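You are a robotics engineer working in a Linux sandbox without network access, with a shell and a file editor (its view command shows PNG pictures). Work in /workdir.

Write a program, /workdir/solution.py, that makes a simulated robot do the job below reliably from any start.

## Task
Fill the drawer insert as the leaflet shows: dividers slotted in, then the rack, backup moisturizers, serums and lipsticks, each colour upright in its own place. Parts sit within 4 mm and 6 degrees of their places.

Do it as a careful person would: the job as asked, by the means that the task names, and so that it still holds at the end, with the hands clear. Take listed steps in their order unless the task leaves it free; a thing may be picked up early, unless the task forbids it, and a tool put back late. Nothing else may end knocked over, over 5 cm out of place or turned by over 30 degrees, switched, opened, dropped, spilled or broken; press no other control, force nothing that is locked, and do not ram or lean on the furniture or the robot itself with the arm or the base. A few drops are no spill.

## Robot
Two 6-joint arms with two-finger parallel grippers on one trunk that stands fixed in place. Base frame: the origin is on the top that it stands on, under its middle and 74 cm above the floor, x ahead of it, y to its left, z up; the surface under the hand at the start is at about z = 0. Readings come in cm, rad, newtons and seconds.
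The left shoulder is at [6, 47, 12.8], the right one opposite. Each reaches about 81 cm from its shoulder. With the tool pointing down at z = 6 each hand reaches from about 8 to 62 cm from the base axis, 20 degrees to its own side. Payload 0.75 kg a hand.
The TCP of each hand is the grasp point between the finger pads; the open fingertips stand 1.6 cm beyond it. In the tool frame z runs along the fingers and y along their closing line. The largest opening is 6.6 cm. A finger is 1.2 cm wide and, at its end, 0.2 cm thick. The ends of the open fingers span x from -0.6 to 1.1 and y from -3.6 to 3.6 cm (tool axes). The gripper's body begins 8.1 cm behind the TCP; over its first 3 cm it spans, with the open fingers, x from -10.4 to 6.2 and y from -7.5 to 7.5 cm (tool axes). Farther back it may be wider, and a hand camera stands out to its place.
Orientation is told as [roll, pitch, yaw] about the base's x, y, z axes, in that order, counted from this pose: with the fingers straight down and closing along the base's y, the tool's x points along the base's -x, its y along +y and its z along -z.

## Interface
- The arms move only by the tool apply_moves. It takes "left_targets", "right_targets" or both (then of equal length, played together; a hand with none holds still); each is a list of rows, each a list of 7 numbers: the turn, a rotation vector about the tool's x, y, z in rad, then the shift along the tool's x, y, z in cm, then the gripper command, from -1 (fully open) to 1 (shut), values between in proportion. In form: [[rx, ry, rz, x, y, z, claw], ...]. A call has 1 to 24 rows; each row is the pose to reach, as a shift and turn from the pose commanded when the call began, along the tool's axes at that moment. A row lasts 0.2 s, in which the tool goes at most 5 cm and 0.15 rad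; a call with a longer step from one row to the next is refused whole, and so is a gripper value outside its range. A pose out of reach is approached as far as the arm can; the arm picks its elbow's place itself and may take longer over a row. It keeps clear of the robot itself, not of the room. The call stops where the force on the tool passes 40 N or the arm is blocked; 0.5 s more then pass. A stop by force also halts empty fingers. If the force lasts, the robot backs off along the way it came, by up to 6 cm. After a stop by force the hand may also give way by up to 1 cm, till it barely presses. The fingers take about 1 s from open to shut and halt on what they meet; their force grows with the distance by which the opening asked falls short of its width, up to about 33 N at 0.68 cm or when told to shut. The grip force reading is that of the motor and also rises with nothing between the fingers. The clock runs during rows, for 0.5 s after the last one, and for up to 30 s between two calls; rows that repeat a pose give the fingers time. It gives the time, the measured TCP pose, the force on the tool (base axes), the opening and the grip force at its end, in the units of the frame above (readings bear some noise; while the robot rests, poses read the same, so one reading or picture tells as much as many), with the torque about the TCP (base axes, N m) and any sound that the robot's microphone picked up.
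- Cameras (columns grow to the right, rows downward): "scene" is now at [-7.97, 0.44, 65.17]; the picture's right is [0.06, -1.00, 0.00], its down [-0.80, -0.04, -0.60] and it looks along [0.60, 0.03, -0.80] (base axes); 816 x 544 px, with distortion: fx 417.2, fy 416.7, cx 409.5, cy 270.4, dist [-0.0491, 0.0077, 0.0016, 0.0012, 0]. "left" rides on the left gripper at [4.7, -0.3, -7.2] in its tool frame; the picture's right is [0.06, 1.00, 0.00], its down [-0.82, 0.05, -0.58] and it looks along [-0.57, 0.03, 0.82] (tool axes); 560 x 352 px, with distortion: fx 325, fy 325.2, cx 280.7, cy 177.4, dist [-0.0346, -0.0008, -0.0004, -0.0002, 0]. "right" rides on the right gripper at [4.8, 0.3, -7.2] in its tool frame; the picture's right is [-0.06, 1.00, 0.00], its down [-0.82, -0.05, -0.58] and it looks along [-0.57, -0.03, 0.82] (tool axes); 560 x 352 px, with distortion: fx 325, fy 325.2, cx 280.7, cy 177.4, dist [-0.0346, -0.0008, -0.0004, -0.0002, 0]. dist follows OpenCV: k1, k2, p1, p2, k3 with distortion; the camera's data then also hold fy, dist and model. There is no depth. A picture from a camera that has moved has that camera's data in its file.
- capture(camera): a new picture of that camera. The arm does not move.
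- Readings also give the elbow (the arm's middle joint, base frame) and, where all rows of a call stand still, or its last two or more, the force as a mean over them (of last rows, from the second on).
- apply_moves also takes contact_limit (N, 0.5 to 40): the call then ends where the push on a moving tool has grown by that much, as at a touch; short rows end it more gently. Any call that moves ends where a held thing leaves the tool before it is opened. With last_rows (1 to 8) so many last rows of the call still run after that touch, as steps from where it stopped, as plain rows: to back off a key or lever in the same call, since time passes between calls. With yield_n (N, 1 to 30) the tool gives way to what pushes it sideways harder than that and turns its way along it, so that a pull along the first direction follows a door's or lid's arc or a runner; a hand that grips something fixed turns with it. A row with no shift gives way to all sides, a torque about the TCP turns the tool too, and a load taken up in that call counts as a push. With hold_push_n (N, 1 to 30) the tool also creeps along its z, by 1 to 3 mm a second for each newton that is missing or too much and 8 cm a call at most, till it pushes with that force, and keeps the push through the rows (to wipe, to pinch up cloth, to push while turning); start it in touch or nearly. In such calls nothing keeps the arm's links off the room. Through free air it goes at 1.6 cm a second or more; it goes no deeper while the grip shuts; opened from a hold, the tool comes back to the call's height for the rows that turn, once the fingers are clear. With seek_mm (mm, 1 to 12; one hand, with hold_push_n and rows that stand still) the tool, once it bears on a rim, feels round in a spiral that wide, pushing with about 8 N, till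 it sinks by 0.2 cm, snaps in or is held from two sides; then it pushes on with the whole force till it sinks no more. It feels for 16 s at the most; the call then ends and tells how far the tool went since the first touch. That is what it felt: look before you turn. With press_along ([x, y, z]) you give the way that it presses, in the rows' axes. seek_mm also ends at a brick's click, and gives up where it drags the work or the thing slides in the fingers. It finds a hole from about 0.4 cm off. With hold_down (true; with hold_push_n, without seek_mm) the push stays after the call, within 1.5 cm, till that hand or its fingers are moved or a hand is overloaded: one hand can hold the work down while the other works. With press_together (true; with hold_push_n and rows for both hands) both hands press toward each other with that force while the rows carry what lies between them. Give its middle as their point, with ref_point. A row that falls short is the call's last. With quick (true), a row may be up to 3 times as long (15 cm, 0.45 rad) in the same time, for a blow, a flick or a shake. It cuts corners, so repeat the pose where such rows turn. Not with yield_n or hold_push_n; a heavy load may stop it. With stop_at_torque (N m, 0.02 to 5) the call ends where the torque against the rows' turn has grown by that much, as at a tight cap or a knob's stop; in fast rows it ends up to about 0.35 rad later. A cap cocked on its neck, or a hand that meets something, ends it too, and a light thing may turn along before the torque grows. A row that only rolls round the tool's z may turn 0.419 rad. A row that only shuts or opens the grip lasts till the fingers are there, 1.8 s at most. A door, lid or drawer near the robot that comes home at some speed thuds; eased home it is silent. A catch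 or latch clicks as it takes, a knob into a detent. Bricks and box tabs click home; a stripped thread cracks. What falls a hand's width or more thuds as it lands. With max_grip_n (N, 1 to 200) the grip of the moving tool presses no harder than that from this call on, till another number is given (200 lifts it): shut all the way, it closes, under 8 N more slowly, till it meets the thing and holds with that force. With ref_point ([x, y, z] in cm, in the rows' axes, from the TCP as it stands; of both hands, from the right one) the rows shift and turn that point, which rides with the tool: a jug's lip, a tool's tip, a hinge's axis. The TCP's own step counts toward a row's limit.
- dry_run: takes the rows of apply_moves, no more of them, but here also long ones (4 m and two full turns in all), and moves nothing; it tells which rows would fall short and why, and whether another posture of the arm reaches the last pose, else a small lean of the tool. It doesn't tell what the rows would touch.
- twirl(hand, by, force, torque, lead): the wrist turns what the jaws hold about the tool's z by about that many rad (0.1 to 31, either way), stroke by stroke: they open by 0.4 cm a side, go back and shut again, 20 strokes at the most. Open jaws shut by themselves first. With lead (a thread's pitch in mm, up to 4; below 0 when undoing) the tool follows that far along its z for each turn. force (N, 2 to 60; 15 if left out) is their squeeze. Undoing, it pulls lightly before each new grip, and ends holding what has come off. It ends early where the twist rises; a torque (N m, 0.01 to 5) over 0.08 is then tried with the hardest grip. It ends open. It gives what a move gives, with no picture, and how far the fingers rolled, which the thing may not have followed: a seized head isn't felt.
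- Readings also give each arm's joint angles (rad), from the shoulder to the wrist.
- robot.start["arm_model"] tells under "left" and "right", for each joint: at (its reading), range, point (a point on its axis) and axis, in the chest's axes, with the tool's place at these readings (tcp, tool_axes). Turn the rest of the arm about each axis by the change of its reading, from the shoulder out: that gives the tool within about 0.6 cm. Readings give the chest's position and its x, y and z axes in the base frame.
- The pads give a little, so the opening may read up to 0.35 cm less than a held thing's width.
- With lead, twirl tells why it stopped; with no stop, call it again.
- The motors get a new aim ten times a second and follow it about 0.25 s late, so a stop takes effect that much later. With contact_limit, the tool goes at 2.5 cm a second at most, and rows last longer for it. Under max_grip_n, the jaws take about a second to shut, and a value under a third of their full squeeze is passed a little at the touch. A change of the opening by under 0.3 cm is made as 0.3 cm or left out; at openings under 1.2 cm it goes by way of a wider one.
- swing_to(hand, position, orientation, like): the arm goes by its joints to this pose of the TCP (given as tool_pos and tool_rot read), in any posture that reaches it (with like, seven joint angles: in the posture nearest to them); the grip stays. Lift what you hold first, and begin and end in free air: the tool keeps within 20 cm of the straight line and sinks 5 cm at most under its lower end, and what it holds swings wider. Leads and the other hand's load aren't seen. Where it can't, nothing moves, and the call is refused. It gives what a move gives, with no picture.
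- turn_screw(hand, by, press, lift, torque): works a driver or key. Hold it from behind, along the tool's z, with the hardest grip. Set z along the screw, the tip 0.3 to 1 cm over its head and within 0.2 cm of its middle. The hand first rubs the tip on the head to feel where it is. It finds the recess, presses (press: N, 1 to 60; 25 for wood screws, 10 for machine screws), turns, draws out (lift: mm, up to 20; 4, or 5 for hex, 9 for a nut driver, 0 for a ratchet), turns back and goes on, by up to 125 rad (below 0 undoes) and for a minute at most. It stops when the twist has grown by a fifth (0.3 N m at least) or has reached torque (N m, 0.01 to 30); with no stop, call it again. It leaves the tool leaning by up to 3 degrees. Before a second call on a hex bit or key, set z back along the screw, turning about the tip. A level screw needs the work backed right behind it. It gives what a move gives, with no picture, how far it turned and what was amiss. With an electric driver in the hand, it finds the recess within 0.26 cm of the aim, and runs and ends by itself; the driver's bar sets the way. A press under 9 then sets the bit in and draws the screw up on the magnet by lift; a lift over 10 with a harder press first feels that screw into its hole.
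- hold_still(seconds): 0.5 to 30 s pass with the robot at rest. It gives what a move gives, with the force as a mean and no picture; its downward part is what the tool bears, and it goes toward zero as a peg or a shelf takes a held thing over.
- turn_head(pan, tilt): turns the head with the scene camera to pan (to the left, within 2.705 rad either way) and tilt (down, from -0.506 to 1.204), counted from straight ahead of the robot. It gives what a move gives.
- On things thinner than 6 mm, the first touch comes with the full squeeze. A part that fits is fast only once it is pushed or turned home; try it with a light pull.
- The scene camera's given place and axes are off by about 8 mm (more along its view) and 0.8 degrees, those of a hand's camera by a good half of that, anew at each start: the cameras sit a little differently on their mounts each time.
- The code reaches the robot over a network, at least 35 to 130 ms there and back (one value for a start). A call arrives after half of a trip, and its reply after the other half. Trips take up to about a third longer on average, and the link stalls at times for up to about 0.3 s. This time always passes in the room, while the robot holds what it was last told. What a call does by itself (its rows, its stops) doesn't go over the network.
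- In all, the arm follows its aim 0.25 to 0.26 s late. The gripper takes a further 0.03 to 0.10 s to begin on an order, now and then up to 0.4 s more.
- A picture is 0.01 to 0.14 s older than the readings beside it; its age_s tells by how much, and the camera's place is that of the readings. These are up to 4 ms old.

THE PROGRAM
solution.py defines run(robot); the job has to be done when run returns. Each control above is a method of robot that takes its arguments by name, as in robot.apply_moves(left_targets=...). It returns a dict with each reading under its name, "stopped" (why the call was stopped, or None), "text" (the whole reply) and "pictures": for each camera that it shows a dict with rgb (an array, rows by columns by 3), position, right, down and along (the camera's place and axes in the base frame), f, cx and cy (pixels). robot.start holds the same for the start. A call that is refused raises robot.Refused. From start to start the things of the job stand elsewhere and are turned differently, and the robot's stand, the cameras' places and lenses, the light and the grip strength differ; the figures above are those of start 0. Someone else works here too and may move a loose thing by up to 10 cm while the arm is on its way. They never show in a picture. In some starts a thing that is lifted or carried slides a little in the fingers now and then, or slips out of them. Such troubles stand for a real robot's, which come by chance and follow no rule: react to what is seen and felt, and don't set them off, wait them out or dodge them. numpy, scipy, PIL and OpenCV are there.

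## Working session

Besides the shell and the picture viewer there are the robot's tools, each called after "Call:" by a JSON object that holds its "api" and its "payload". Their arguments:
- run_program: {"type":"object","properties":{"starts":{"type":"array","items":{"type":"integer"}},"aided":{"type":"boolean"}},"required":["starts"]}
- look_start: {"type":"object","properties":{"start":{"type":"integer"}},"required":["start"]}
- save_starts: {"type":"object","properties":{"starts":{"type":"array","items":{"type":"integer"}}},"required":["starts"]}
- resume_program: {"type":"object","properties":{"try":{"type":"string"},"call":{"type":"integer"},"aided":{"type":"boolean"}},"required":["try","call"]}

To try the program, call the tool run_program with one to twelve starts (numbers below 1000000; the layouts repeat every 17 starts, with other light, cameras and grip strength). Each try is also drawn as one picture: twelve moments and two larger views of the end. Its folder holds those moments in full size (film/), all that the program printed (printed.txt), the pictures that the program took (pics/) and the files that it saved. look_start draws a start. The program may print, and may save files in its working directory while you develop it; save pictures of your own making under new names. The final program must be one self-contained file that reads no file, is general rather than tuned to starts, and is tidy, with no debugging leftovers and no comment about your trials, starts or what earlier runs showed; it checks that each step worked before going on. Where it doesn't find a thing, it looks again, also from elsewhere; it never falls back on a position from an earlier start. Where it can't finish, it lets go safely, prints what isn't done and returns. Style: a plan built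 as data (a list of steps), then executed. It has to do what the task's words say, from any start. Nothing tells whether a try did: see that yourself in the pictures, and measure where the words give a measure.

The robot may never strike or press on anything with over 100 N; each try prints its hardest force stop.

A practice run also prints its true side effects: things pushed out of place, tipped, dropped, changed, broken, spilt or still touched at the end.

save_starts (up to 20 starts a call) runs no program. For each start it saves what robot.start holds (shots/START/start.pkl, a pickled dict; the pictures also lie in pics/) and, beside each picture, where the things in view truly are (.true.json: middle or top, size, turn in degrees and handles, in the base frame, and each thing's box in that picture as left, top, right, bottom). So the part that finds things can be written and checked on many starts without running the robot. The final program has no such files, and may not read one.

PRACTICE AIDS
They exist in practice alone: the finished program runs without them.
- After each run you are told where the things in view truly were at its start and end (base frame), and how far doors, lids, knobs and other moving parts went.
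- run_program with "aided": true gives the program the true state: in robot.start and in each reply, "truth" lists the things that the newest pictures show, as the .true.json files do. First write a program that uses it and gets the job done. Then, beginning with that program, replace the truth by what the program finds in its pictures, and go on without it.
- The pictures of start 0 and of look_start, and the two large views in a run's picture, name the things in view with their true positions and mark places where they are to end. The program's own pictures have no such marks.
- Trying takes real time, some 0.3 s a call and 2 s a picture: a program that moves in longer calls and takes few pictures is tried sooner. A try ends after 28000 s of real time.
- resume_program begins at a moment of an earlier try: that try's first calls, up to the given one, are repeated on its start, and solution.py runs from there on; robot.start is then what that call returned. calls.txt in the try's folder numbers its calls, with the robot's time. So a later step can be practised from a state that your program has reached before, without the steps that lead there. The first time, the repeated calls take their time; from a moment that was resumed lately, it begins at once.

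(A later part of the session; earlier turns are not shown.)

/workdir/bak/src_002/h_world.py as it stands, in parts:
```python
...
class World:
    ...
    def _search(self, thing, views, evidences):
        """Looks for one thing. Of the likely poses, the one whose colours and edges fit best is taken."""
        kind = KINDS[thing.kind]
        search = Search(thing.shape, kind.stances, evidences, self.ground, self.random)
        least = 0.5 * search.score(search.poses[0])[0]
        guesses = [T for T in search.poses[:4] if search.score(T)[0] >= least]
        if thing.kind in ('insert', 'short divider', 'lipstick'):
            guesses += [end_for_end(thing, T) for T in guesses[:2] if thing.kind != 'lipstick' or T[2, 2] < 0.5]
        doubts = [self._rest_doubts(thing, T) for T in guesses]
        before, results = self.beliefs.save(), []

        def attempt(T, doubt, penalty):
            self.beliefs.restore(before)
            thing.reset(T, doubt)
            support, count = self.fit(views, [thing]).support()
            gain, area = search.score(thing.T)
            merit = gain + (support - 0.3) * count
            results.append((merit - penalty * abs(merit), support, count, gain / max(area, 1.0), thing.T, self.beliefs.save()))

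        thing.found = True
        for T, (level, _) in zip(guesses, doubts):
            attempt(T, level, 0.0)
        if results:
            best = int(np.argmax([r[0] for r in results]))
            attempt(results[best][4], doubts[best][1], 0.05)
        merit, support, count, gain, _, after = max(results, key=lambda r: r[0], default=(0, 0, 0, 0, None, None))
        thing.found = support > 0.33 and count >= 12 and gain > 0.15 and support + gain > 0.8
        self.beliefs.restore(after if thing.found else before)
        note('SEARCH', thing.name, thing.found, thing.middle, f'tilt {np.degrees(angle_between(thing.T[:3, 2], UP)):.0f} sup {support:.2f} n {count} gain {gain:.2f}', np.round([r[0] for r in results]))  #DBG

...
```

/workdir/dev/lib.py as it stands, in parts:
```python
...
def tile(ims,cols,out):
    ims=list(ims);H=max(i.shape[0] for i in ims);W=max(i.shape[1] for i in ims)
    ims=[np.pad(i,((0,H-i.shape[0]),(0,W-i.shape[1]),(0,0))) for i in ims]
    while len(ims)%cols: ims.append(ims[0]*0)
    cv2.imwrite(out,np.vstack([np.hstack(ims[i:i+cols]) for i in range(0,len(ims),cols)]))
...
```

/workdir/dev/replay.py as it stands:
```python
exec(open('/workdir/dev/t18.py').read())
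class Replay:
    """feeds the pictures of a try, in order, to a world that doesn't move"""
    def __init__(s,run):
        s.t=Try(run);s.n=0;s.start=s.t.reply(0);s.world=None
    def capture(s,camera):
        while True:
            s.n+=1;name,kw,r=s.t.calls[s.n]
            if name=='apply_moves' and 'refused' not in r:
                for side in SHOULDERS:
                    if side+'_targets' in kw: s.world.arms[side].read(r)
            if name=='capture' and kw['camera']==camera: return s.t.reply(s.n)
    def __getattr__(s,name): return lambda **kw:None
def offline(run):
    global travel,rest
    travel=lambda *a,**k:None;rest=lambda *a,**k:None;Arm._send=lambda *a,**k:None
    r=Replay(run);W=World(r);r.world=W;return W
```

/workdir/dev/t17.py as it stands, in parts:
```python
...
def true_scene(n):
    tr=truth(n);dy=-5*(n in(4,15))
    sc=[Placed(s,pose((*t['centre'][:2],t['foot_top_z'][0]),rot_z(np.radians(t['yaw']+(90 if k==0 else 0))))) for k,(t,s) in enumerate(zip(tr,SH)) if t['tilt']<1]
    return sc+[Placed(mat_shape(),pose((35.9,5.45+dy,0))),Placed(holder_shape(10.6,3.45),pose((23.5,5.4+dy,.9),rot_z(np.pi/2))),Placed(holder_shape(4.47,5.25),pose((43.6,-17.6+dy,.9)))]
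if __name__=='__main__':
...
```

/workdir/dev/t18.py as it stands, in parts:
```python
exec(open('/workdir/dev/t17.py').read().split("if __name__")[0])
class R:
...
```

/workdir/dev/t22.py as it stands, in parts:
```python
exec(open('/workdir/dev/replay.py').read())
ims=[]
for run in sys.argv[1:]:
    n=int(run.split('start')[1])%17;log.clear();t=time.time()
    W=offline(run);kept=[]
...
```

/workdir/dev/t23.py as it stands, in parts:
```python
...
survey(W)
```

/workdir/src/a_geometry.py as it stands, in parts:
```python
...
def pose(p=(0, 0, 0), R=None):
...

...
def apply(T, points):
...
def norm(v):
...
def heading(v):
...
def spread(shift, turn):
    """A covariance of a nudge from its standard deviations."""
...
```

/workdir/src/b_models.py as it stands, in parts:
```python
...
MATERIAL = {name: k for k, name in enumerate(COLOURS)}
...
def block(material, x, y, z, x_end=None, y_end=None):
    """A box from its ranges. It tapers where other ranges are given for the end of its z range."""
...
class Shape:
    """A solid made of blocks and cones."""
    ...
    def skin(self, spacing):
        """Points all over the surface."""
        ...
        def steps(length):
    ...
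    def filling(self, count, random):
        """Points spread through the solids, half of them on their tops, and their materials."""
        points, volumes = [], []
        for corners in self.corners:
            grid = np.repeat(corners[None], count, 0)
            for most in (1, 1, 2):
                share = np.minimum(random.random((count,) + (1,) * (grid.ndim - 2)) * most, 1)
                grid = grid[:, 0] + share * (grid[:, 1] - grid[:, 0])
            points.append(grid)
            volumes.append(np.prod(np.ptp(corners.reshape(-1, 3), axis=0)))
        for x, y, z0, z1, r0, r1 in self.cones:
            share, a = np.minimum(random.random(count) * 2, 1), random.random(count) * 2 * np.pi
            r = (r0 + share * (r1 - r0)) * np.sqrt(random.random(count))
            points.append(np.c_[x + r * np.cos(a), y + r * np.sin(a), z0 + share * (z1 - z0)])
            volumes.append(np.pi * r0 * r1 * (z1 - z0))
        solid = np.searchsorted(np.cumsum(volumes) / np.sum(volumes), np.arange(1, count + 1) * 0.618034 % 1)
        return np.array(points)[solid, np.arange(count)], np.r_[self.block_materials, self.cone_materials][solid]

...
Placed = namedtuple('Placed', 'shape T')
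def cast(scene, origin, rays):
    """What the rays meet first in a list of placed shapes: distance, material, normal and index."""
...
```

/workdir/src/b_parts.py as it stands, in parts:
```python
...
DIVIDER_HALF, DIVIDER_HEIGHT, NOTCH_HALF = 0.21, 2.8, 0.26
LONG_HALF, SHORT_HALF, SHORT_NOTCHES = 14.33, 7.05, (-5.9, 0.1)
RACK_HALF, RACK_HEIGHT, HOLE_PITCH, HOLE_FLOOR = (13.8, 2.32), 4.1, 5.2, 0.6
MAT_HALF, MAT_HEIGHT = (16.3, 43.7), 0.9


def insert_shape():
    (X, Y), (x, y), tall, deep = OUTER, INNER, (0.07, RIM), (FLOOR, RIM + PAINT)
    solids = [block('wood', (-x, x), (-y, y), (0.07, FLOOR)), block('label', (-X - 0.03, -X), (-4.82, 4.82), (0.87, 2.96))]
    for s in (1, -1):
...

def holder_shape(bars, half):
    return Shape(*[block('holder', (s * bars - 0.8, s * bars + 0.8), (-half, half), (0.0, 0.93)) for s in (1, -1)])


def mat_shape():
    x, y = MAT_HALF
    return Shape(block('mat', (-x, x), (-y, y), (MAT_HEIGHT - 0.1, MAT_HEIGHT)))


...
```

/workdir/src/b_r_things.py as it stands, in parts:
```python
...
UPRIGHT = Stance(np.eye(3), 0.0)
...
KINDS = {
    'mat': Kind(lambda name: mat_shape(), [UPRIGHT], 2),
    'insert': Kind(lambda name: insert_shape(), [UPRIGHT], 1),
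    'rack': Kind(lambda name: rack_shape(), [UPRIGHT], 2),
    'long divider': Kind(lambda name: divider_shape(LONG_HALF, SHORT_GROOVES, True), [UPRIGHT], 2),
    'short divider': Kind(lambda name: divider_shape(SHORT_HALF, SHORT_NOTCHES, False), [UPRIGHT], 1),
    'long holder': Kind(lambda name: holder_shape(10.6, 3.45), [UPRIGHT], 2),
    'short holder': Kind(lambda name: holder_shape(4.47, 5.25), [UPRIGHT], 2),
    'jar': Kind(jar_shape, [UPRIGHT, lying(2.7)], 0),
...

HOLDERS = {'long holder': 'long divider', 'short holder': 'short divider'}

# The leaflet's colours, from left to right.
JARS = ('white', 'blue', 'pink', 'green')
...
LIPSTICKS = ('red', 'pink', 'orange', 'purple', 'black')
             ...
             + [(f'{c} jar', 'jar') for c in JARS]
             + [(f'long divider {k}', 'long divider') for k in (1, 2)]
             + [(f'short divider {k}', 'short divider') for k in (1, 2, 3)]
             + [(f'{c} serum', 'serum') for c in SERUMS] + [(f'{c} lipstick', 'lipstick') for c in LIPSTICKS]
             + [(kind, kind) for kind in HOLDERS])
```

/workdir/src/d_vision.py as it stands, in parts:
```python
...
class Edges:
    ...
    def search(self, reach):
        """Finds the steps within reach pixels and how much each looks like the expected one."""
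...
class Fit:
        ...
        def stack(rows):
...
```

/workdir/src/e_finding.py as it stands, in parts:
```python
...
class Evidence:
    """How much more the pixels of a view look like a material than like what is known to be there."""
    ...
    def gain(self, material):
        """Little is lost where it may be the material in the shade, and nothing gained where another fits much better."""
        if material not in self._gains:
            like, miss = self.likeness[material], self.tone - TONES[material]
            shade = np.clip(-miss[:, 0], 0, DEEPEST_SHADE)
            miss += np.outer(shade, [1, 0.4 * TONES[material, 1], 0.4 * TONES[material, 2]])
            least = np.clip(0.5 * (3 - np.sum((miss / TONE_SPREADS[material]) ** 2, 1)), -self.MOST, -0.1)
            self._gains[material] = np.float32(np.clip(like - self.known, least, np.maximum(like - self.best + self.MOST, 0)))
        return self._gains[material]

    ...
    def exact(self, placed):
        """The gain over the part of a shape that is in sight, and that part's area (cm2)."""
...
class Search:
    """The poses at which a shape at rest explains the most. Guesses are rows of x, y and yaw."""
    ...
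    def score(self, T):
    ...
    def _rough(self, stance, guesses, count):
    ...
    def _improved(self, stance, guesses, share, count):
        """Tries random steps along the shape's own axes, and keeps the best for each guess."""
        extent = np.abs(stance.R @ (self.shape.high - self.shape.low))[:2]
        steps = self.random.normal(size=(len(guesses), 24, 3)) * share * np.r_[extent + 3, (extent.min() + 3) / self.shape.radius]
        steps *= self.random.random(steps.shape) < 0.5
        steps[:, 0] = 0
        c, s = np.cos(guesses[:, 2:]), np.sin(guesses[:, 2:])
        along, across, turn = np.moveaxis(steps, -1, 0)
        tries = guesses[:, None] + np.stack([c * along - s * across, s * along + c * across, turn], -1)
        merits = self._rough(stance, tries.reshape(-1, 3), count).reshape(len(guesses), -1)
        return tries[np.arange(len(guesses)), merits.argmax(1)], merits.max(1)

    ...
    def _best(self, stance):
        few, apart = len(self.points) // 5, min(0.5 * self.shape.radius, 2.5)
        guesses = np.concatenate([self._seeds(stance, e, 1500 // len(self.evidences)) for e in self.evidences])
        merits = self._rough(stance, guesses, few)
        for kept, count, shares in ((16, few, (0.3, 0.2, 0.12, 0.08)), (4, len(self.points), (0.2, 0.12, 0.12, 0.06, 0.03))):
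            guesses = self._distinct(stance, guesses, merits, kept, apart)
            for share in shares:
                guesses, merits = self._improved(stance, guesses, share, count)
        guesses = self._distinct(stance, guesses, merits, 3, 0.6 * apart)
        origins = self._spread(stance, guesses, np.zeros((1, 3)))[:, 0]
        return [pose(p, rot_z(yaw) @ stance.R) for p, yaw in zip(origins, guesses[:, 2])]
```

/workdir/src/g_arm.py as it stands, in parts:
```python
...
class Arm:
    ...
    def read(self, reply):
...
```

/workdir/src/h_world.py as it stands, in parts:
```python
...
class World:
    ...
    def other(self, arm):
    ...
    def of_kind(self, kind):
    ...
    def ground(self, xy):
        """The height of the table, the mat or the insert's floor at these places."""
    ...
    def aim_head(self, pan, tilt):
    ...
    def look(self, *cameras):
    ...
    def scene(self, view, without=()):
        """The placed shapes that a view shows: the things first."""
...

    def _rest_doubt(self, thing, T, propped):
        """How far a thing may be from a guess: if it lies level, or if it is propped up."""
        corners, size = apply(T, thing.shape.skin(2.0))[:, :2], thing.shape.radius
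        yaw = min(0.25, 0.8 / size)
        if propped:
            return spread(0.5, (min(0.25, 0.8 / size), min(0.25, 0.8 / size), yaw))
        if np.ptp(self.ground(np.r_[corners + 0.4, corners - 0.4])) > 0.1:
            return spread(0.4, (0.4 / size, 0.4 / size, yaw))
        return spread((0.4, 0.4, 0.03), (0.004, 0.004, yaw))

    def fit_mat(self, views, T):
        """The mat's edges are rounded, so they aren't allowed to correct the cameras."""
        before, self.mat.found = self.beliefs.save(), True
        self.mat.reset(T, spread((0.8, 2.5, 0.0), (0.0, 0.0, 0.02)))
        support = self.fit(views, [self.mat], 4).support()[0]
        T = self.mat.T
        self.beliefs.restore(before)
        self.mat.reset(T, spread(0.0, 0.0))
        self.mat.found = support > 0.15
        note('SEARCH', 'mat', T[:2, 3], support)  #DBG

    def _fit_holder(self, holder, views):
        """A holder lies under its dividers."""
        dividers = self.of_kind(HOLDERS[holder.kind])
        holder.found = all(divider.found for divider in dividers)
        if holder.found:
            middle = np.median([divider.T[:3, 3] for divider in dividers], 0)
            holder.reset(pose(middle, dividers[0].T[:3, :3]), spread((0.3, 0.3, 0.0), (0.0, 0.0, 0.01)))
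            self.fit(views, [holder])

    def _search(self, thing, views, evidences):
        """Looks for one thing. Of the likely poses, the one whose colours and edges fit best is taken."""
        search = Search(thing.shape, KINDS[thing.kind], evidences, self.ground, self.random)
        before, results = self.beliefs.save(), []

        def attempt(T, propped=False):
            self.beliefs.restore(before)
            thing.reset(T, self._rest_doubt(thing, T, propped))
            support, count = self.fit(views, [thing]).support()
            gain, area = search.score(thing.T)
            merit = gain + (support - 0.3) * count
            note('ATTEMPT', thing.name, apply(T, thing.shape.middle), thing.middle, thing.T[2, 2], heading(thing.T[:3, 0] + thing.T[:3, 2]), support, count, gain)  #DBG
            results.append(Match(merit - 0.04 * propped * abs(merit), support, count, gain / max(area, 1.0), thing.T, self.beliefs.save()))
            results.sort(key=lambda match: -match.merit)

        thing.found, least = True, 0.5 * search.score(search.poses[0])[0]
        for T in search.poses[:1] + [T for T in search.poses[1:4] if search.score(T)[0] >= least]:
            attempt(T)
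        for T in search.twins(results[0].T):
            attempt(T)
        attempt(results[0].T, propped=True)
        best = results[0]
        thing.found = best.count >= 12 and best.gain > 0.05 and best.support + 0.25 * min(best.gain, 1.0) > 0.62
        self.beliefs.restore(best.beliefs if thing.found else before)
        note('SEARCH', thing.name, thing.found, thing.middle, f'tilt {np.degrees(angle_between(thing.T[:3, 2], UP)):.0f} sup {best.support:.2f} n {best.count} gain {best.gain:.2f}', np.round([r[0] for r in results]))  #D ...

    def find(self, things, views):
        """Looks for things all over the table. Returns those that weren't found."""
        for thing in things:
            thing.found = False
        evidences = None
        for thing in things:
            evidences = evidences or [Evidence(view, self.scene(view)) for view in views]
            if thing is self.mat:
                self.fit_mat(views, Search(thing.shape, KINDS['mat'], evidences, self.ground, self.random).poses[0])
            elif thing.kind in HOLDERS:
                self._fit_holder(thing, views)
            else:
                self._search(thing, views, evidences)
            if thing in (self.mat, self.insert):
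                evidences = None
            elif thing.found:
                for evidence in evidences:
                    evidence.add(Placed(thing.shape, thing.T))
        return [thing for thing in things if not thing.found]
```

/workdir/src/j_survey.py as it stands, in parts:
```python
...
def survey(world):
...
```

```bash
cd /workdir; python3 - <<'E'
p='src/e_finding.py';s=open(p).read()
s=s.replace('''            self._gains[material] = np.float32''','''            least[self.likeness[MATERIAL['rubber']] > self.best - 1.0] = -0.1
            self._gains[material] = np.float32''')
s=s.replace('"""Little is lost where it may be the material in the shade, and nothing gained where another fits much better."""','"""Little is lost where it may be in the shade or bear a white label; nothing is gained where another fits better."""')
open(p,'w').write(s)

p='src/b_parts.py';s=open(p).read()
old=s[s.index("def holder_shape"):s.index("def mat_shape")]
new='''def holder_shape(holder, filled=False):
    bars = [block('holder', (x - 0.8, x + 0.8), (-holder.half, holder.half), (0.0, 0.93)) for x in (holder.bars, -holder.bars)]
    dividers = [block('divider', (-holder.length, holder.length), (y - DIVIDER_HALF, y + DIVIDER_HALF), (0.0, DIVIDER_HEIGHT))
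                for y in holder.slots]
    return Shape(*bars, *dividers * filled)


'''
s=s.replace(old,new)
s=s.replace("MAT_HALF, MAT_HEIGHT = (16.3, 43.7), 0.9\n","""MAT_HALF, MAT_HEIGHT = (16.3, 43.7), 0.9

Holder = namedtuple('Holder', 'holds length slots bars half')
HOLDERS = {'long holder': Holder('long divider', LONG_HALF, (1.72, -1.72), 10.6, 3.45),
           'short holder': Holder('short divider', SHORT_HALF, (3.5, 0.0, -3.5), 4.47, 5.25)}
""")
open(p,'w').write(s)
p='src/b_r_things.py';s=open(p).read()
s=s.replace("HOLDERS = {'long holder': 'long divider', 'short holder': 'short divider'}\n\n","")
s=s.replace("holder_shape(10.6, 3.45)","holder_shape(HOLDERS[name])").replace("holder_shape(4.47, 5.25)","holder_shape(HOLDERS[name])")
s=s.replace("""             + [(f'long divider {k}'""","""             + [(kind, kind) for kind in HOLDERS] + [(f'long divider {k}'""")
s=s.replace(""" for c in LIPSTICKS]
             + [(kind, kind) for kind in HOLDERS])""",""" for c in LIPSTICKS])""")
open(p,'w').write(s)
p='src/h_world.py';s=open(p).read()
old=s[s.index("    def _fit_holder"):s.index("    def _search(self")]
new='''    def _search_holder(self, holder, views, evidences):
        """A holder is easiest to find together with its dividers."""
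        bare, holder.shape = holder.shape, holder_shape(HOLDERS[holder.kind], filled=True)
        self._search(holder, views, evidences)
        holder.shape = bare

    def _free_slots(self, thing):
        slots = [self.things[name].T @ pose((0, y, 0)) for name, holder in HOLDERS.items()
                 if holder.holds == thing.kind and self.things[name].found for y in holder.slots]
        return [T for T in slots if all(norm(other.T[:3, 3] - T[:3, 3]) > 1.5 for other in self.of_kind(thing.kind) if other.found)]

'''
s=s.replace(old,new)
s=s.replace("self._fit_holder(thing, views)","self._search_holder(thing, views, evidences)")
s=s.replace('''        thing.found, least = True, 0.5 * search.score(search.poses[0])[0]
        for T in search.poses[:1] + [T for T in search.poses[1:4] if search.score(T)[0] >= least]:
''','''        least = 0.5 * search.score(search.poses[0])[0]
        guesses = self._free_slots(thing) + search.poses[:1] + [T for T in search.poses[1:4] if search.score(T)[0] >= least]
        thing.found = True
        for T in guesses[:5]:
''')
s=s.replace("best.gain > 0.05 and best.support + 0.25 * min(best.gain, 1.0) > 0.62","best.gain > -0.1 and best.support + 0.25 * min(best.gain, 1.0) > 0.6")
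old=s[s.index("    def _rest_doubt"):s.index("    def fit_mat")]
new='''    def _rest_doubt(self, thing, T, propped):
        """How far a thing may be from a guess: if it lies level, or if it is propped up."""
        corners, size = apply(T, thing.shape.skin(2.0))[:, :2], thing.shape.radius
        yaw, tilt = min(0.25, 0.8 / size), min(0.25, 0.4 * (1 + propped) / size)
        if propped or np.ptp(self.ground(np.r_[corners + 0.4, corners - 0.4])) > 0.1:
            doubt = spread(0.4, (tilt, tilt, yaw))
        else:
            doubt = spread((0.4, 0.4, 0.03), (0.004, 0.004, yaw))
        if thing.kind == 'rack' and not propped:
            doubt[:3, :3] += np.outer(T[:3, 0], T[:3, 0]) * (0.3 * HOLE_PITCH) ** 2
        return doubt

'''
s=s.replace(old,new)
s=s.replace("merit - 0.04 * propped * abs(merit)","merit - propped * (0.04 * abs(merit) + 6)")
open(p,'w').write(s)
p='dev/t17.py';s=open(p).read()
s=s.replace("holder_shape(10.6,3.45)","holder_shape(HOLDERS['long holder'])").replace("holder_shape(4.47,5.25)","holder_shape(HOLDERS['short holder'])")
open(p,'w').write(s)
E
export OMP_NUM_THREADS=1; rm -f v/a.png; (python3 dev/t22.py 008_start8 008_start10 008_start11 > /tmp/o1 2>&1 &  python3 dev/t22.py 008_start0 008_start14 008_start16; wait; cat /tmp/o1); grep -h "holder [TF]" /tmp/log_008*
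```

```text
008_start0 | 39 | short divider MISSING | short holder MISSING
008_start14 | 38 | short divider off [-0. -0. -0.] tilt 0/0 yaw 180
008_start16 | 39 | short divider off [ 0.2 -7.   0.1] tilt 0/0 yaw 1 | short divider off [ 0.2 -3.5  0.1] tilt 0/0 yaw 1
008_start8 | 40 | short divider off [ 0.1 -0.  -0. ] tilt 0/0 yaw 180
008_start10 | 39 | blue jar off [ 0.   0.2 -0.5] tilt 8/21 yaw 0
008_start11 | 38 | short divider off [-0. -0. -0.] tilt 0/0 yaw 180 | black serum MISSING
long holder True [23.951  5.381  2.295] tilt 0 sup 0.68 n 1057 gain 1.38 [802. 672.]
short holder False [0.  0.  1.4] tilt 0 sup 0.40 n 819 gain -0.05 [67. 44.]
long holder True [23.604  5.518  2.295] tilt 0 sup 0.77 n 936 gain 1.15 [755. 622.]
short holder True [ 43.883 -17.466   2.307] tilt 0 sup 0.76 n 485 gain 0.65 [327. 310.]
long holder True [23.581  5.447  2.084] tilt 1 sup 0.63 n 646 gain 0.78 [410. 385.]
short holder True [ 43.795 -17.572   2.268] tilt 0 sup 0.75 n 476 gain 0.52 [301. 256.]
long holder True [23.04   5.242  2.287] tilt 0 sup 0.73 n 928 gain 1.23 [725. 537.]
short holder True [ 43.163 -17.79    2.305] tilt 0 sup 0.77 n 496 gain 0.63 [335. 316.]
long holder True [23.678  5.49   2.296] tilt 0 sup 0.78 n 1025 gain 0.52 [649. 564.]
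short holder True [ 44.044 -17.351   2.467] tilt 0 sup 0.75 n 510 gain 0.44 [282. 277.]
long holder True [23.187  5.374  2.297] tilt 0 sup 0.75 n 940 gain 0.88 [659. 612.]
short holder True [ 43.31  -17.697   2.3  ] tilt 0 sup 0.72 n 483 gain 0.53 [290. 268.]
```

```bash
cd /workdir; grep -h "short [dh]" /tmp/log_008_start{0,16} | cut -c7-;  grep -h "black se" /tmp/log_008_start11;export OMP_NUM_THREADS=1; rm -f v/a.png; python3 dev/t23.py 008_start0 divider 'short holder' 3 6; cp v/a.png v/c.png;  python3 dev/t23.py 008_start11 'black serum' 'black serum' 1 6; python3 -c "
import cv2,numpy as np
a=cv2.imread('v/c.png');b=cv2.imread('v/a.png')
f=lambda a:np.hstack([a[:352,:560],a[:352,816:816+560]])
g=lambda a,x:np.hstack([a[544+150:544+502,x:x+280],a[544+150:544+502,816+x:816+x+280]])
cv2.imwrite('v/a.png',np.vstack([np.hstack([f(a),g(a,420)]),np.hstack([f(b),g(b,100)])]))"
```

```text
holder [25.619 -0.529  2.3  ] [25.689 -0.684  2.246] 1.0 -1.56 0.4 819 -11.55
holder [25.689 -0.684  2.246] [25.724 -0.657  2.198] 1.0 -1.56 0.39 679 -11.77
holder False [0.  0.  1.4] tilt 0 sup 0.40 n 819 gain -0.05 [67. 44.]
divider 1 [ 26.821 -37.853   1.4  ] [ 26.843 -38.38    1.408] 1.0 3.13 0.18 148 -7.07
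divider 1 [ 27.11  -38.075   1.4  ] [ 26.971 -38.381   1.406] 1.0 -0.0 0.18 151 -7.62
divider 1 [ 26.843 -38.38    1.408] [ 26.898 -38.405   1.415] 1.0 -0.01 0.18 153 -8.91
divider 1 [ 26.843 -38.38    1.408] [ 26.895 -38.349   1.852] 1.0 -3.12 0.19 151 -11.03
divider 1 False [0.  0.  1.4] tilt 0 sup 0.18 n 148 gain -0.34 [-25. -26. -28. -34.]
divider 2 [ 26.686 -37.785   1.4  ] [ 26.847 -38.383   1.408] 1.0 3.13 0.18 146 -6.32
divider 2 [ 27.292 -38.334   1.4  ] [ 26.958 -38.397   1.404] 1.0 -0.01 0.18 149 -8.14
divider 2 [ 26.847 -38.383   1.408] [ 26.909 -38.404   1.414] 1.0 -0.01 0.18 150 -8.9
divider 2 [ 26.847 -38.383   1.408] [ 26.759 -38.355   1.484] 1.0 -3.12 0.2 141 -9.42
divider 2 False [0.  0.  1.4] tilt 0 sup 0.18 n 146 gain -0.31 [-24. -25. -28. -31.]
divider 3 [ 26.909 -37.905   1.4  ] [ 26.905 -38.365   1.406] 1.0 3.14 0.17 150 -6.89
divider 3 [ 27.306 -38.359   1.4  ] [ 27.028 -38.407   1.407] 1.0 -0.01 0.19 150 -8.12
divider 3 [ 24.918 -36.436   1.4  ] [ 24.75  -36.567   1.4  ] 1.0 -0.76 0.06 181 3.9
divider 3 [ 27.028 -38.407   1.407] [ 26.902 -38.397   1.412] 1.0 3.14 0.18 147 -8.86
divider 3 [ 27.028 -38.407   1.407] [ 27.165 -38.371   0.114] 1.0 -0.03 0.25 106 7.4
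divider 3 False [0.  0.  1.4] tilt 0 sup 0.25 n 106 gain 0.46 [ -4. -25. -26. -26. -39.]
holder [ 44.311 -17.185   2.3  ] [ 44.045 -17.299   2.318] 1.0 -3.13 0.74 512 51.29
holder [ 44.045 -17.299   2.318] [ 44.044 -17.351   2.467] 1.0 -3.13 0.75 510 71.64
holder True [ 44.044 -17.351   2.467] tilt 0 sup 0.75 n 510 gain 0.44 [282. 277.]
divider 1 [ 44.102 -20.822   2.468] [ 44.036 -20.819   2.466] 1.0 -3.13 0.78 181 27.77
divider 1 [ 44.061 -17.322   2.46 ] [ 43.987 -17.332   2.46 ] 1.0 -3.14 0.78 144 21.72
divider 1 [ 44.02  -13.823   2.453] [ 43.946 -13.893   2.458] 1.0 3.14 0.63 156 19.78
divider 1 [ 42.825 -20.975   2.3  ] [ 43.908 -20.815   2.313] 1.0 -3.13 0.79 180 26.09
divider 1 [22.569  6.135  2.3  ] [21.979  6.366  2.31 ] 1.0 1.58 0.77 156 -3.93
divider 1 [ 44.036 -20.819   2.466] [ 44.022 -20.824   2.465] 1.0 0.01 0.83 167 27.57
divider 1 [ 44.022 -20.824   2.465] [ 44.021 -20.807   2.458] 1.0 -0.01 0.81 172 28.05
divider 1 True [ 44.022 -20.824   2.465] tilt 0 sup 0.83 n 167 gain 0.63 [116. 115. 114. 106.  90.  71.  69.]
divider 2 [ 44.066 -17.328   2.466] [ 43.989 -17.337   2.466] 1.0 -3.14 0.77 147 21.92
divider 2 [ 44.025 -13.828   2.456] [ 43.96  -13.895   2.469] 1.0 3.14 0.62 160 19.78
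divider 2 [22.741  4.898  2.3  ] [22.006  5.221  2.31 ] 1.0 1.59 0.82 147 -3.68
divider 2 [26.1    5.696  2.3  ] [25.403  6.308  2.298] 1.0 1.58 0.95 213 -5.05
divider 2 [22.38   7.257  2.3  ] [21.956  7.709  2.309] 1.0 -1.56 0.77 187 -5.09
divider 2 [25.403  6.308  2.298] [25.372  6.465  2.297] 1.0 -1.56 0.95 206 -4.97
divider 2 [25.403  6.308  2.298] [25.383  6.525  2.276] 1.0 1.58 0.91 174 -4.97
divider 2 True [25.403  6.308  2.298] tilt 0 sup 0.95 n 213 gain -0.08 [133. 129.  92.  90.  83.  72.  70.]
divider 3 [ 44.094 -17.351   2.467] [ 44.022 -17.36    2.468] 1.0 -3.14 0.77 145 22.27
divider 3 [ 44.053 -13.852   2.458] [ 43.978 -13.914   2.471] 1.0 3.14 0.62 159 19.99
divider 3 [ 43.779 -17.675   2.3  ] [ 43.988 -17.317   2.334] 1.0 0.01 0.79 147 20.41
divider 3 [22.574  4.272  2.3  ] [22.025  4.639  2.318] 1.0 1.58 0.86 176 -3.58
divider 3 [22.025  4.639  2.318] [21.993  4.931  2.332] 1.0 -1.56 0.85 165 -3.72
divider 3 [22.025  4.639  2.318] [21.943  4.716  2.523] 1.0 1.59 0.87 168 -3.56
divider 3 True [22.025  4.639  2.318] tilt 0 sup 0.86 n 176 gain -0.08 [96. 93. 90. 87. 82. 71.]
black serum [ 31.676 -34.423   2.69 ] [ 31.682 -34.47    2.69 ] -0.0 0.12 0.99 1 0.0
black serum [ 42.371 -34.405   2.69 ] [ 42.371 -34.405   2.69 ] 0.0 0.1 0.0 0 0.0
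black serum [ 28.436 -34.862   2.69 ] [ 28.436 -34.862   2.69 ] -0.0 -3.02 0.0 0 0.0
black serum [ 31.682 -34.47    2.69 ] [ 31.683 -34.478   2.69 ] -0.0 0.12 1.0 1 0.0
black serum False [0.    0.    4.535] tilt 0 sup 0.99 n 1 gain 0.00 [ 1.  0.  0. -5.]
```

View /workdir/v/a.png

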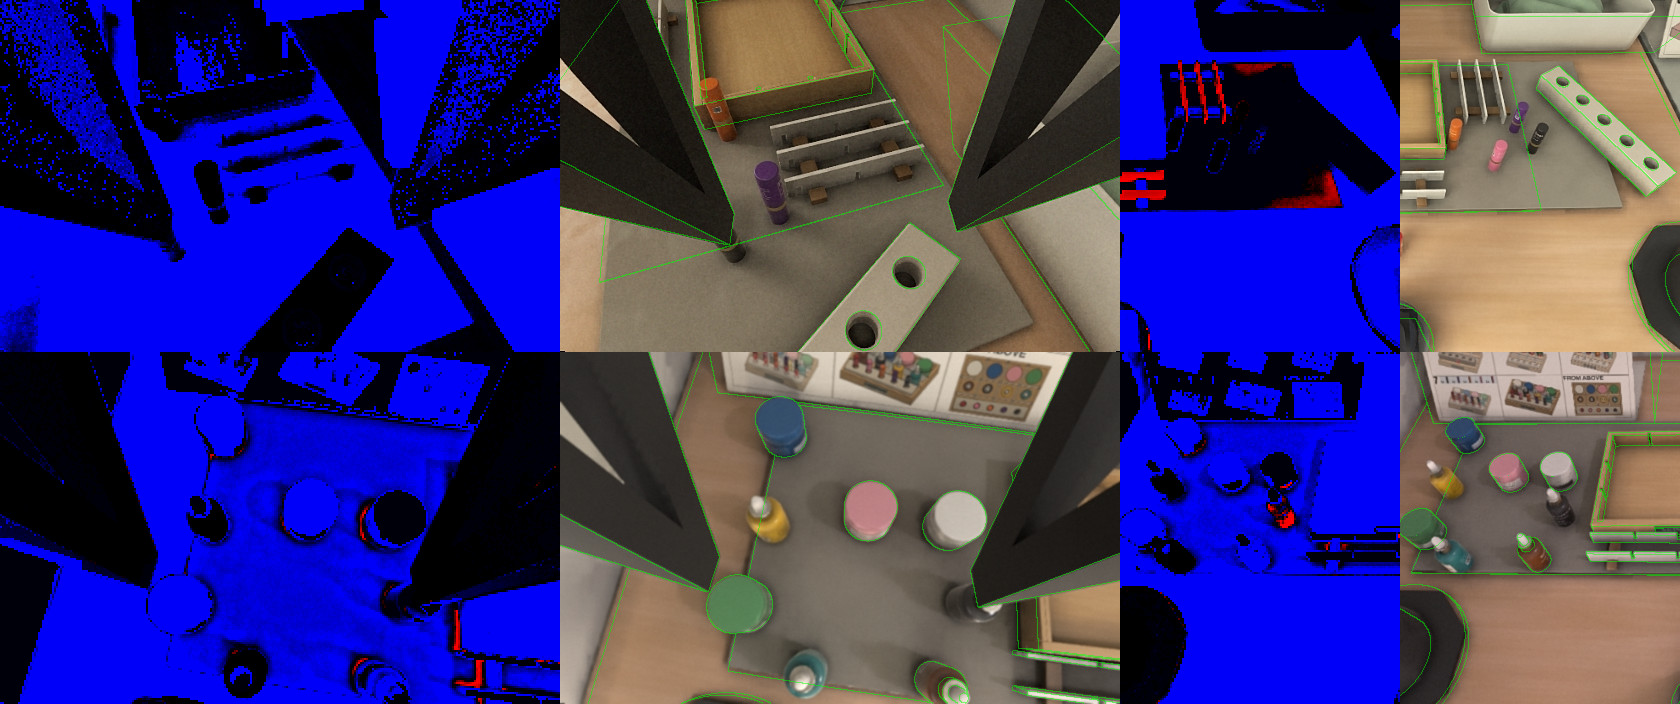

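```bash
cd /workdir; cat > dev/t24.py <<'E'
exec(open('/workdir/dev/replay.py').read())
ims=[]
for run in sys.argv[1:]:
    W=offline(run);W.aim_head(0,0);v=W.look('scene')[0];e=Evidence(v,W.scene(v));log.clear()
    g=e.gain(MATERIAL['mat']).reshape(e.grid);im=np.clip(np.stack([-g,g*0,g],-1)*100,0,255).astype(np.uint8)
    S=Search(W.mat.shape,KINDS['mat'],[e],W.ground,W.random);print(run,[(T[:2,3].round(1),S.score(T)[0].round()) for T in S.poses],S.score(pose((35.9,5.4,0))))
    ims.append(im[70:220])
tile(ims,3,'v/a.png')
E
export OMP_NUM_THREADS=1; rm -f v/a.png; python3 dev/t24.py 008_start{0,8,10,11,14,16}
```

```text
008_start0 [(array([36.6, 13.6]), np.float64(574.0)), (array([36.4, -9. ]), np.float64(347.0)), (array([42.1, 14.6]), np.float64(-52.0))] [1217.552 2188.447]
008_start8 [(array([36.4, -0.1]), np.float64(883.0)), (array([35.6,  8.1]), np.float64(820.0)), (array([ 26.7, -10.7]), np.float64(-868.0))] [ 999.865 2174.888]
008_start10 [(array([35.5, 11.3]), np.float64(1015.0)), (array([37. , 10.7]), np.float64(868.0)), (array([30.2, 16.7]), np.float64(71.0))] [1319.884 2171.628]
008_start11 [(array([33.9, 10.3]), np.float64(985.0)), (array([33.1,  0.5]), np.float64(733.0)), (array([35.5, 12.9]), np.float64(613.0))] [ 942.431 2179.873]
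008_start14 [(array([36. ,  0.4]), np.float64(1003.0)), (array([31.2, 17.5]), np.float64(-83.0)), (array([40. , -8.6]), np.float64(-102.0))] [1199.107 2188.633]
008_start16 [(array([36.2,  4.4]), np.float64(1256.0)), (array([39.3, -1.2]), np.float64(601.0))] [1176.463 2184.18 ]
```

View /workdir/v/a.png

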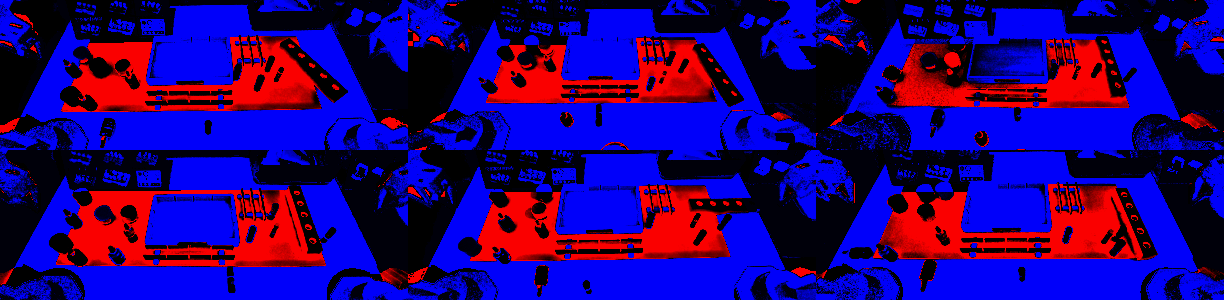

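```bash
cd /workdir; python3 - <<'E'
p='src/e_finding.py';s=open(p).read()
s=s.replace("        steps *= self.random.random(steps.shape) < 0.5\n","        steps *= np.eye(4, 3, dtype=bool)[np.arange(24) % 4] | (np.arange(24)[:, None] % 4 == 3)\n        steps *= 0.15 ** self.random.random((len(guesses), 24, 1))\n")
s=s.replace("((16, few, (0.3, 0.2, 0.12, 0.08)), (4, len(self.points), (0.2, 0.12, 0.12, 0.06, 0.03)))","((16, few, (0.5, 0.5, 0.4, 0.3, 0.2)), (4, len(self.points), (0.3, 0.3, 0.2, 0.2, 0.1, 0.1)))")
open(p,'w').write(s)
p='src/h_world.py';s=open(p).read()
s=s.replace("merit = gain + (support - 0.3) * count\n","merit = gain + (support - 0.3) * count * np.clip(0.4 + 3 * gain / max(area, 1.0), 0.0, 1.0)\n")
s=s.replace("best.gain > -0.1 and","best.gain > 0.02 and")
open(p,'w').write(s)
E
export OMP_NUM_THREADS=1; python3 dev/t24.py 008_start{0,8,10,11,14,16} | sed 's/np.float64//g;s/array//g'; (python3 dev/t22.py 008_start8 008_start10 008_start11 > /tmp/o1 2>&1 &  python3 dev/t22.py 008_start0 008_start14 008_start16; wait; cat /tmp/o1); grep -h "black serum [TF]" /tmp/log_008*
```

```text
008_start0 [(([36.3, 13.8]), (572.0)), (([31.8, 12.1]), (278.0)), (([32.8, -8.8]), (9.0))] [1217.552 2188.447]
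008_start8 [(([37. , -0.3]), (939.0)), (([36.1,  7.8]), (890.0)), (([34.6,  0.5]), (635.0))] [ 999.865 2174.888]
008_start10 [(([35.9, 10.6]), (1059.0)), (([36.5, 16.4]), (444.0)), (([33.5, 18.6]), (198.0))] [1319.884 2171.628]
008_start11 [(([34.3, 10.1]), (1043.0)), (([33.5,  0.9]), (869.0)), (([35.4,  0.1]), (576.0))] [ 942.431 2179.873]
008_start14 [(([38.3, -9.4]), (54.0)), (([34.2, 19.2]), (40.0)), (([30.5, 17.7]), (-131.0))] [1199.107 2188.633]
008_start16 [(([35.2,  4. ]), (1208.0)), (([36.8, -0.5]), (1089.0))] [1176.463 2184.18 ]
008_start0 | 41 | short divider MISSING | brown serum MISSING | short holder MISSING
008_start14 | 42 | short divider off [ 0.1 -0.1 -0. ] tilt 0/0 yaw 180 | brown serum off [-0. -0.  0.] tilt 5/0 yaw 0
008_start16 | 41 | short divider off [ 0.2 -0.2  0. ] tilt 8/0 yaw 0
008_start8 | 43 | short divider off [ 0.1 -0.1 -0. ] tilt 0/0 yaw 180
008_start10 | 41 | short divider off [ 0.1 -0.   0. ] tilt 0/0 yaw 180 | blue jar off [ 0.   0.2 -0.4] tilt 9/21 yaw 0
008_start11 | 40 | short holder MISSING
black serum True [29.968 25.238  5.419] tilt 0 sup 0.72 n 197 gain 0.60 [115. 107.]
black serum True [29.511 25.689  5.373] tilt 3 sup 0.75 n 102 gain 1.02 [68. 68.]
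black serum True [29.519 25.459  5.423] tilt 0 sup 0.62 n 145 gain 0.04 [25. 15.]
black serum True [29.004 25.477  5.432] tilt 0 sup 0.72 n 155 gain 0.67 [94. 70.]
black serum True [25.53  26.215  5.414] tilt 0 sup 0.67 n 263 gain 0.68 [139. 125.]
black serum True [34.738 26.34   5.42 ] tilt 0 sup 0.69 n 167 gain 0.58 [92. 80.]
```

```bash
cd /workdir; cat > dev/t24.py <<'E'
exec(open('/workdir/dev/replay.py').read())
for run in sys.argv[1:]:
    W=offline(run);W.aim_head(0,0);v=W.look('scene')[0];e=Evidence(v,W.scene(v));log.clear()
    S=Search(W.mat.shape,KINDS['mat'],[e],W.ground,W.random);print(run,[(T[:2,3].round(1),round(heading(T[:3,0]),2)) for T in S.poses])
    g=np.array([[35.9,y,0] for y in range(-4,18,3)]);print(S._rough(UPRIGHT,g,2000),S.points.min(0),S.points.max(0),S.points.mean(0))
E
export OMP_NUM_THREADS=1; python3 dev/t24.py 008_start{0,14}
```

```text
008_start0 [(array([36.3, 13.8]), 3.13), (array([31.8, 12.1]), -3.01), (array([32.8, -8.8]), -0.05)]
[ 0.792  1.019  1.001  0.032 -0.535 -0.961 -1.123 -1.212] [-16.292 -43.641   0.8  ] [16.286 43.7    0.9  ] [-0.185 21.959  0.85 ]
008_start14 [(array([38.3, -9.4]), 0.06), (array([34.2, 19.2]), -3.08), (array([30.5, 17.7]), -2.98)]
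[ 0.893  1.065  0.978 -0.512 -0.811 -1.065 -1.145 -1.219] [-16.292 -43.641   0.8  ] [16.286 43.7    0.9  ] [-0.185 21.959  0.85 ]
```

```bash
cd /workdir; sed -i 's/for most in (1, 1, 2):/for most in (2, 1, 1):/' src/b_models.py
export OMP_NUM_THREADS=1; (python3 dev/t22.py 008_start8 008_start10 008_start11 > /tmp/o1 2>&1 &  python3 dev/t22.py 008_start0 008_start14 008_start16; wait; cat /tmp/o1); grep -h "black serum [TF]\|^mat" /tmp/log_008*; grep -h "short divider 1" /tmp/log_008_start{0,10}|cut -c15-
```

```text
008_start0 | 40 | short divider off [ 0.1 -0.  -0. ] tilt 0/0 yaw 180 | brown serum off [-0.  -0.1  0.3] tilt 80/90 yaw 0 | yellow serum off [-0.5 -0.7  0.8] tilt 8/0 yaw 0
008_start14 | 39
008_start16 | 34
008_start8 | 37 | insert off [ 0.   0.  -0.7] tilt 1/0 yaw 179 | short divider off [-0.8 -0.1 -0. ] tilt 0/0 yaw 179 | white jar off [-1.4  1.3  0.1] tilt 0/0 yaw 0 | blue jar off [-1.1  1.3  0.1] tilt 5/0 yaw 0 | pink jar off [-1.3  1.4  0.1] tilt 0/0 yaw 0 | green jar off [-0.8  1.7 -0.6] tilt 6/0 yaw 0 | brown serum MISSING | black serum MISSING | yellow serum MISSING | teal serum MISSING | rack off [-1.3  0.1  0.2] tilt 8/6 yaw 0 | long holder MISSING | orange lipstick MISSING | purple lipstick MISSING
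008_start10 | 40 | blue jar off [ 0.1  0.2 -0.4] tilt 8/21 yaw 0
008_start11 | 34 | black serum MISSING
mat [35.118  5.165] 0.6
mat [35.769  5.075] 0.64
black serum True [29.816 25.3    5.418] tilt 0 sup 0.72 n 206 gain 0.57 [117. 103.]
mat [34.84   5.073] 0.65
mat [35.477  5.257] 0.65
black serum True [29.393 25.56   5.426] tilt 0 sup 0.70 n 101 gain 0.95 [68. 65.]
mat [33.725  4.623] 0.55
mat [35.652  5.248] 0.55
black serum False [0.    0.    4.535] tilt 0 sup 0.00 n 0 gain 0.00 [ 0.  0. -0. -6.]
mat [35.691  5.366] 0.69
mat [34.994  5.157] 0.64
black serum True [28.912 25.347  5.454] tilt 0 sup 0.73 n 147 gain 0.68 [93. 85.]
mat [34.846  5.012] 0.6
mat [35.734  5.495] 0.57
black serum True [25.709 26.195  5.409] tilt 0 sup 0.70 n 260 gain 0.51 [135. 118.]
mat [36.134  3.972] 0.66
mat [36.349  4.185] 0.65
black serum False [0.    0.    4.535] tilt 0 sup 0.00 n 0 gain 0.00 [ 0. -6.]
1 [ 44.005 -21.277   2.312] [ 43.943 -21.268   2.307] 1.0 3.14 0.81 154 26.11
1 [ 44.014 -17.777   2.313] [ 43.937 -17.759   2.306] 1.0 3.14 0.77 148 24.92
1 [ 44.023 -14.277   2.314] [ 43.909 -14.328   2.337] 1.0 3.14 0.8 164 19.9
1 [ 43.831 -21.321   2.3  ] [ 43.933 -21.272   2.298] 1.0 3.14 0.81 155 26.06
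1 [ 43.823 -17.765   2.3  ] [ 43.924 -17.755   2.294] 1.0 3.14 0.78 147 24.64
1 [ 43.933 -21.272   2.298] [ 43.937 -21.262   2.293] 1.0 -0.01 0.83 150 25.7
1 [ 43.933 -21.272   2.298] [ 43.945 -21.218   2.295] 1.0 -3.11 0.81 152 26.04
1 True [ 43.933 -21.272   2.298] tilt 0 sup 0.81 n 155 gain 0.68 [105. 105. 105. 102.  95.  95.  93.]
1 [ 43.719 -13.949   2.304] [ 43.631 -13.97    2.312] 1.0 -0.0 0.76 152 22.04
1 [ 43.732 -17.449   2.302] [ 43.656 -17.455   2.302] 1.0 -0.0 0.86 136 24.65
1 [ 43.745 -20.949   2.3  ] [ 43.663 -20.949   2.295] 1.0 0.0 0.87 144 23.11
1 [ 25.85  -14.662   2.3  ] [ 25.896 -14.015   1.907] 0.99 -2.94 0.11 262 58.94
1 [ 43.663 -20.949   2.295] [ 43.665 -20.957   2.294] 1.0 -3.14 0.84 138 23.26
1 [ 43.663 -20.949   2.295] [ 43.675 -20.931   2.272] 1.0 -0.01 0.89 137 22.19
1 True [ 43.663 -20.949   2.295] tilt 0 sup 0.87 n 144 gain 0.61 [105. 101.  98.  93.  92.  10.]
```

```bash
cd /workdir; grep -h "^insert" /tmp/log_008_start{8,11,0}; cat > dev/t25.py <<'E'
exec(open('/workdir/dev/replay.py').read())
W=offline(sys.argv[1]);S0=World._search
def S(s,thing,views,ev):
    if thing.name=='black serum':
        P=Placed(thing.shape,pose((29.55,25.45,.9)));ims=[]
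        for e in ev:
            d,m,_,_=cast([P],e.eye,e.rays);at=np.flatnonzero(d<e.depth+.3)
            print(e.exact(P),[(k,(m[at]==k).sum(),e.gain(k)[at[m[at]==k]].mean().round(2),np.median(e.tone[at[m[at]==k]],0).round(2)) for k in np.unique(m[at])])
        sys.exit()
    if thing.kind!='serum': S0(s,thing,views,ev)
World._search=S
survey(W)
E
export OMP_NUM_THREADS=1; python3 dev/t25.py 008_start11 | sed 's/np.float32//g;s/np.int64//g;s/array//g;s/, dtype=float32//g'
```

```text
insert [42.545  5.284  2.787] [42.275  5.299  2.812] 1.0 -3.14 0.75 256 921.56
insert [42.486  5.354  2.787] [42.215  5.369  2.816] 1.0 0.01 0.74 314 905.47
insert [47.348  1.569  2.787] [47.255  1.472  2.72 ] 1.0 -1.56 0.39 266 594.67
insert [42.245  5.369  2.817] [42.095  5.352  2.855] 1.0 3.14 0.74 261 929.86
insert [42.095  5.352  2.855] [41.975  5.333  2.886] 1.0 3.14 0.74 258 937.78
insert True [42.095  5.352  2.855] tilt 2 sup 0.74 n 261 gain 1.63 [1046. 1044. 1037. 1003.  619.]
insert [34.055  4.303  2.787] [34.599  4.314  2.789] 1.0 0.01 0.61 397 938.57
insert [33.965  4.819  2.787] [34.507  4.748  2.786] 1.0 -3.13 0.55 341 926.24
insert [34.629  4.314  2.789] [34.994  4.304  2.787] 1.0 -3.13 0.54 337 912.15
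insert [34.599  4.314  2.789] [34.7    4.325  2.84 ] 1.0 0.02 0.62 410 963.34
insert True [34.599  4.314  2.789] tilt 0 sup 0.61 n 397 gain 1.62 [1062. 1046. 1010.  994.]
insert [39.553  5.691  2.787] [39.531  5.726  2.786] 1.0 0.01 0.76 384 984.06
insert [42.262  5.075  2.787] [41.909  5.175  2.807] 1.0 -3.14 0.73 299 921.51
insert [46.247  5.739  2.787] [46.195  6.047  2.707] 1.0 -1.56 0.31 275 603.04
insert [39.561  5.726  2.786] [39.552  5.747  2.785] 1.0 -3.14 0.72 328 965.58
insert [39.531  5.726  2.786] [39.585  5.726  2.718] 1.0 0.02 0.78 352 986.61
insert True [39.531  5.726  2.786] tilt 0 sup 0.76 n 384 gain 1.73 [1159. 1104. 1102. 1051.  606.]
[-4.952  9.729] [((13), (4), (-0.1), ([-0.09, -0.04, -0.01])), ((20), (416), (-0.51), ([-0.2 , -0.01,  0.  ]))]
[-5.738  9.234] [((13), (17), (-0.02), ([ 0.79, -0.03, -0.02])), ((20), (263), (-0.64), ([-0.17, -0.03, -0.01]))]
[-1.813  4.256] [((20), (116), (-0.44), ([-0.23, -0.02,  0.  ]))]
[0. 0.] []
[0. 0.] []
[0. 0.] []
[ 8.749 19.349] [((13), (28), (0.02), ([ 0.5 , -0.02, -0.02])), ((14), (22), (0.88), ([ 0.5 , -0.04, -0.03])), ((20), (144), (0.45), ([-0.3 , -0.04,  0.  ]))]
```

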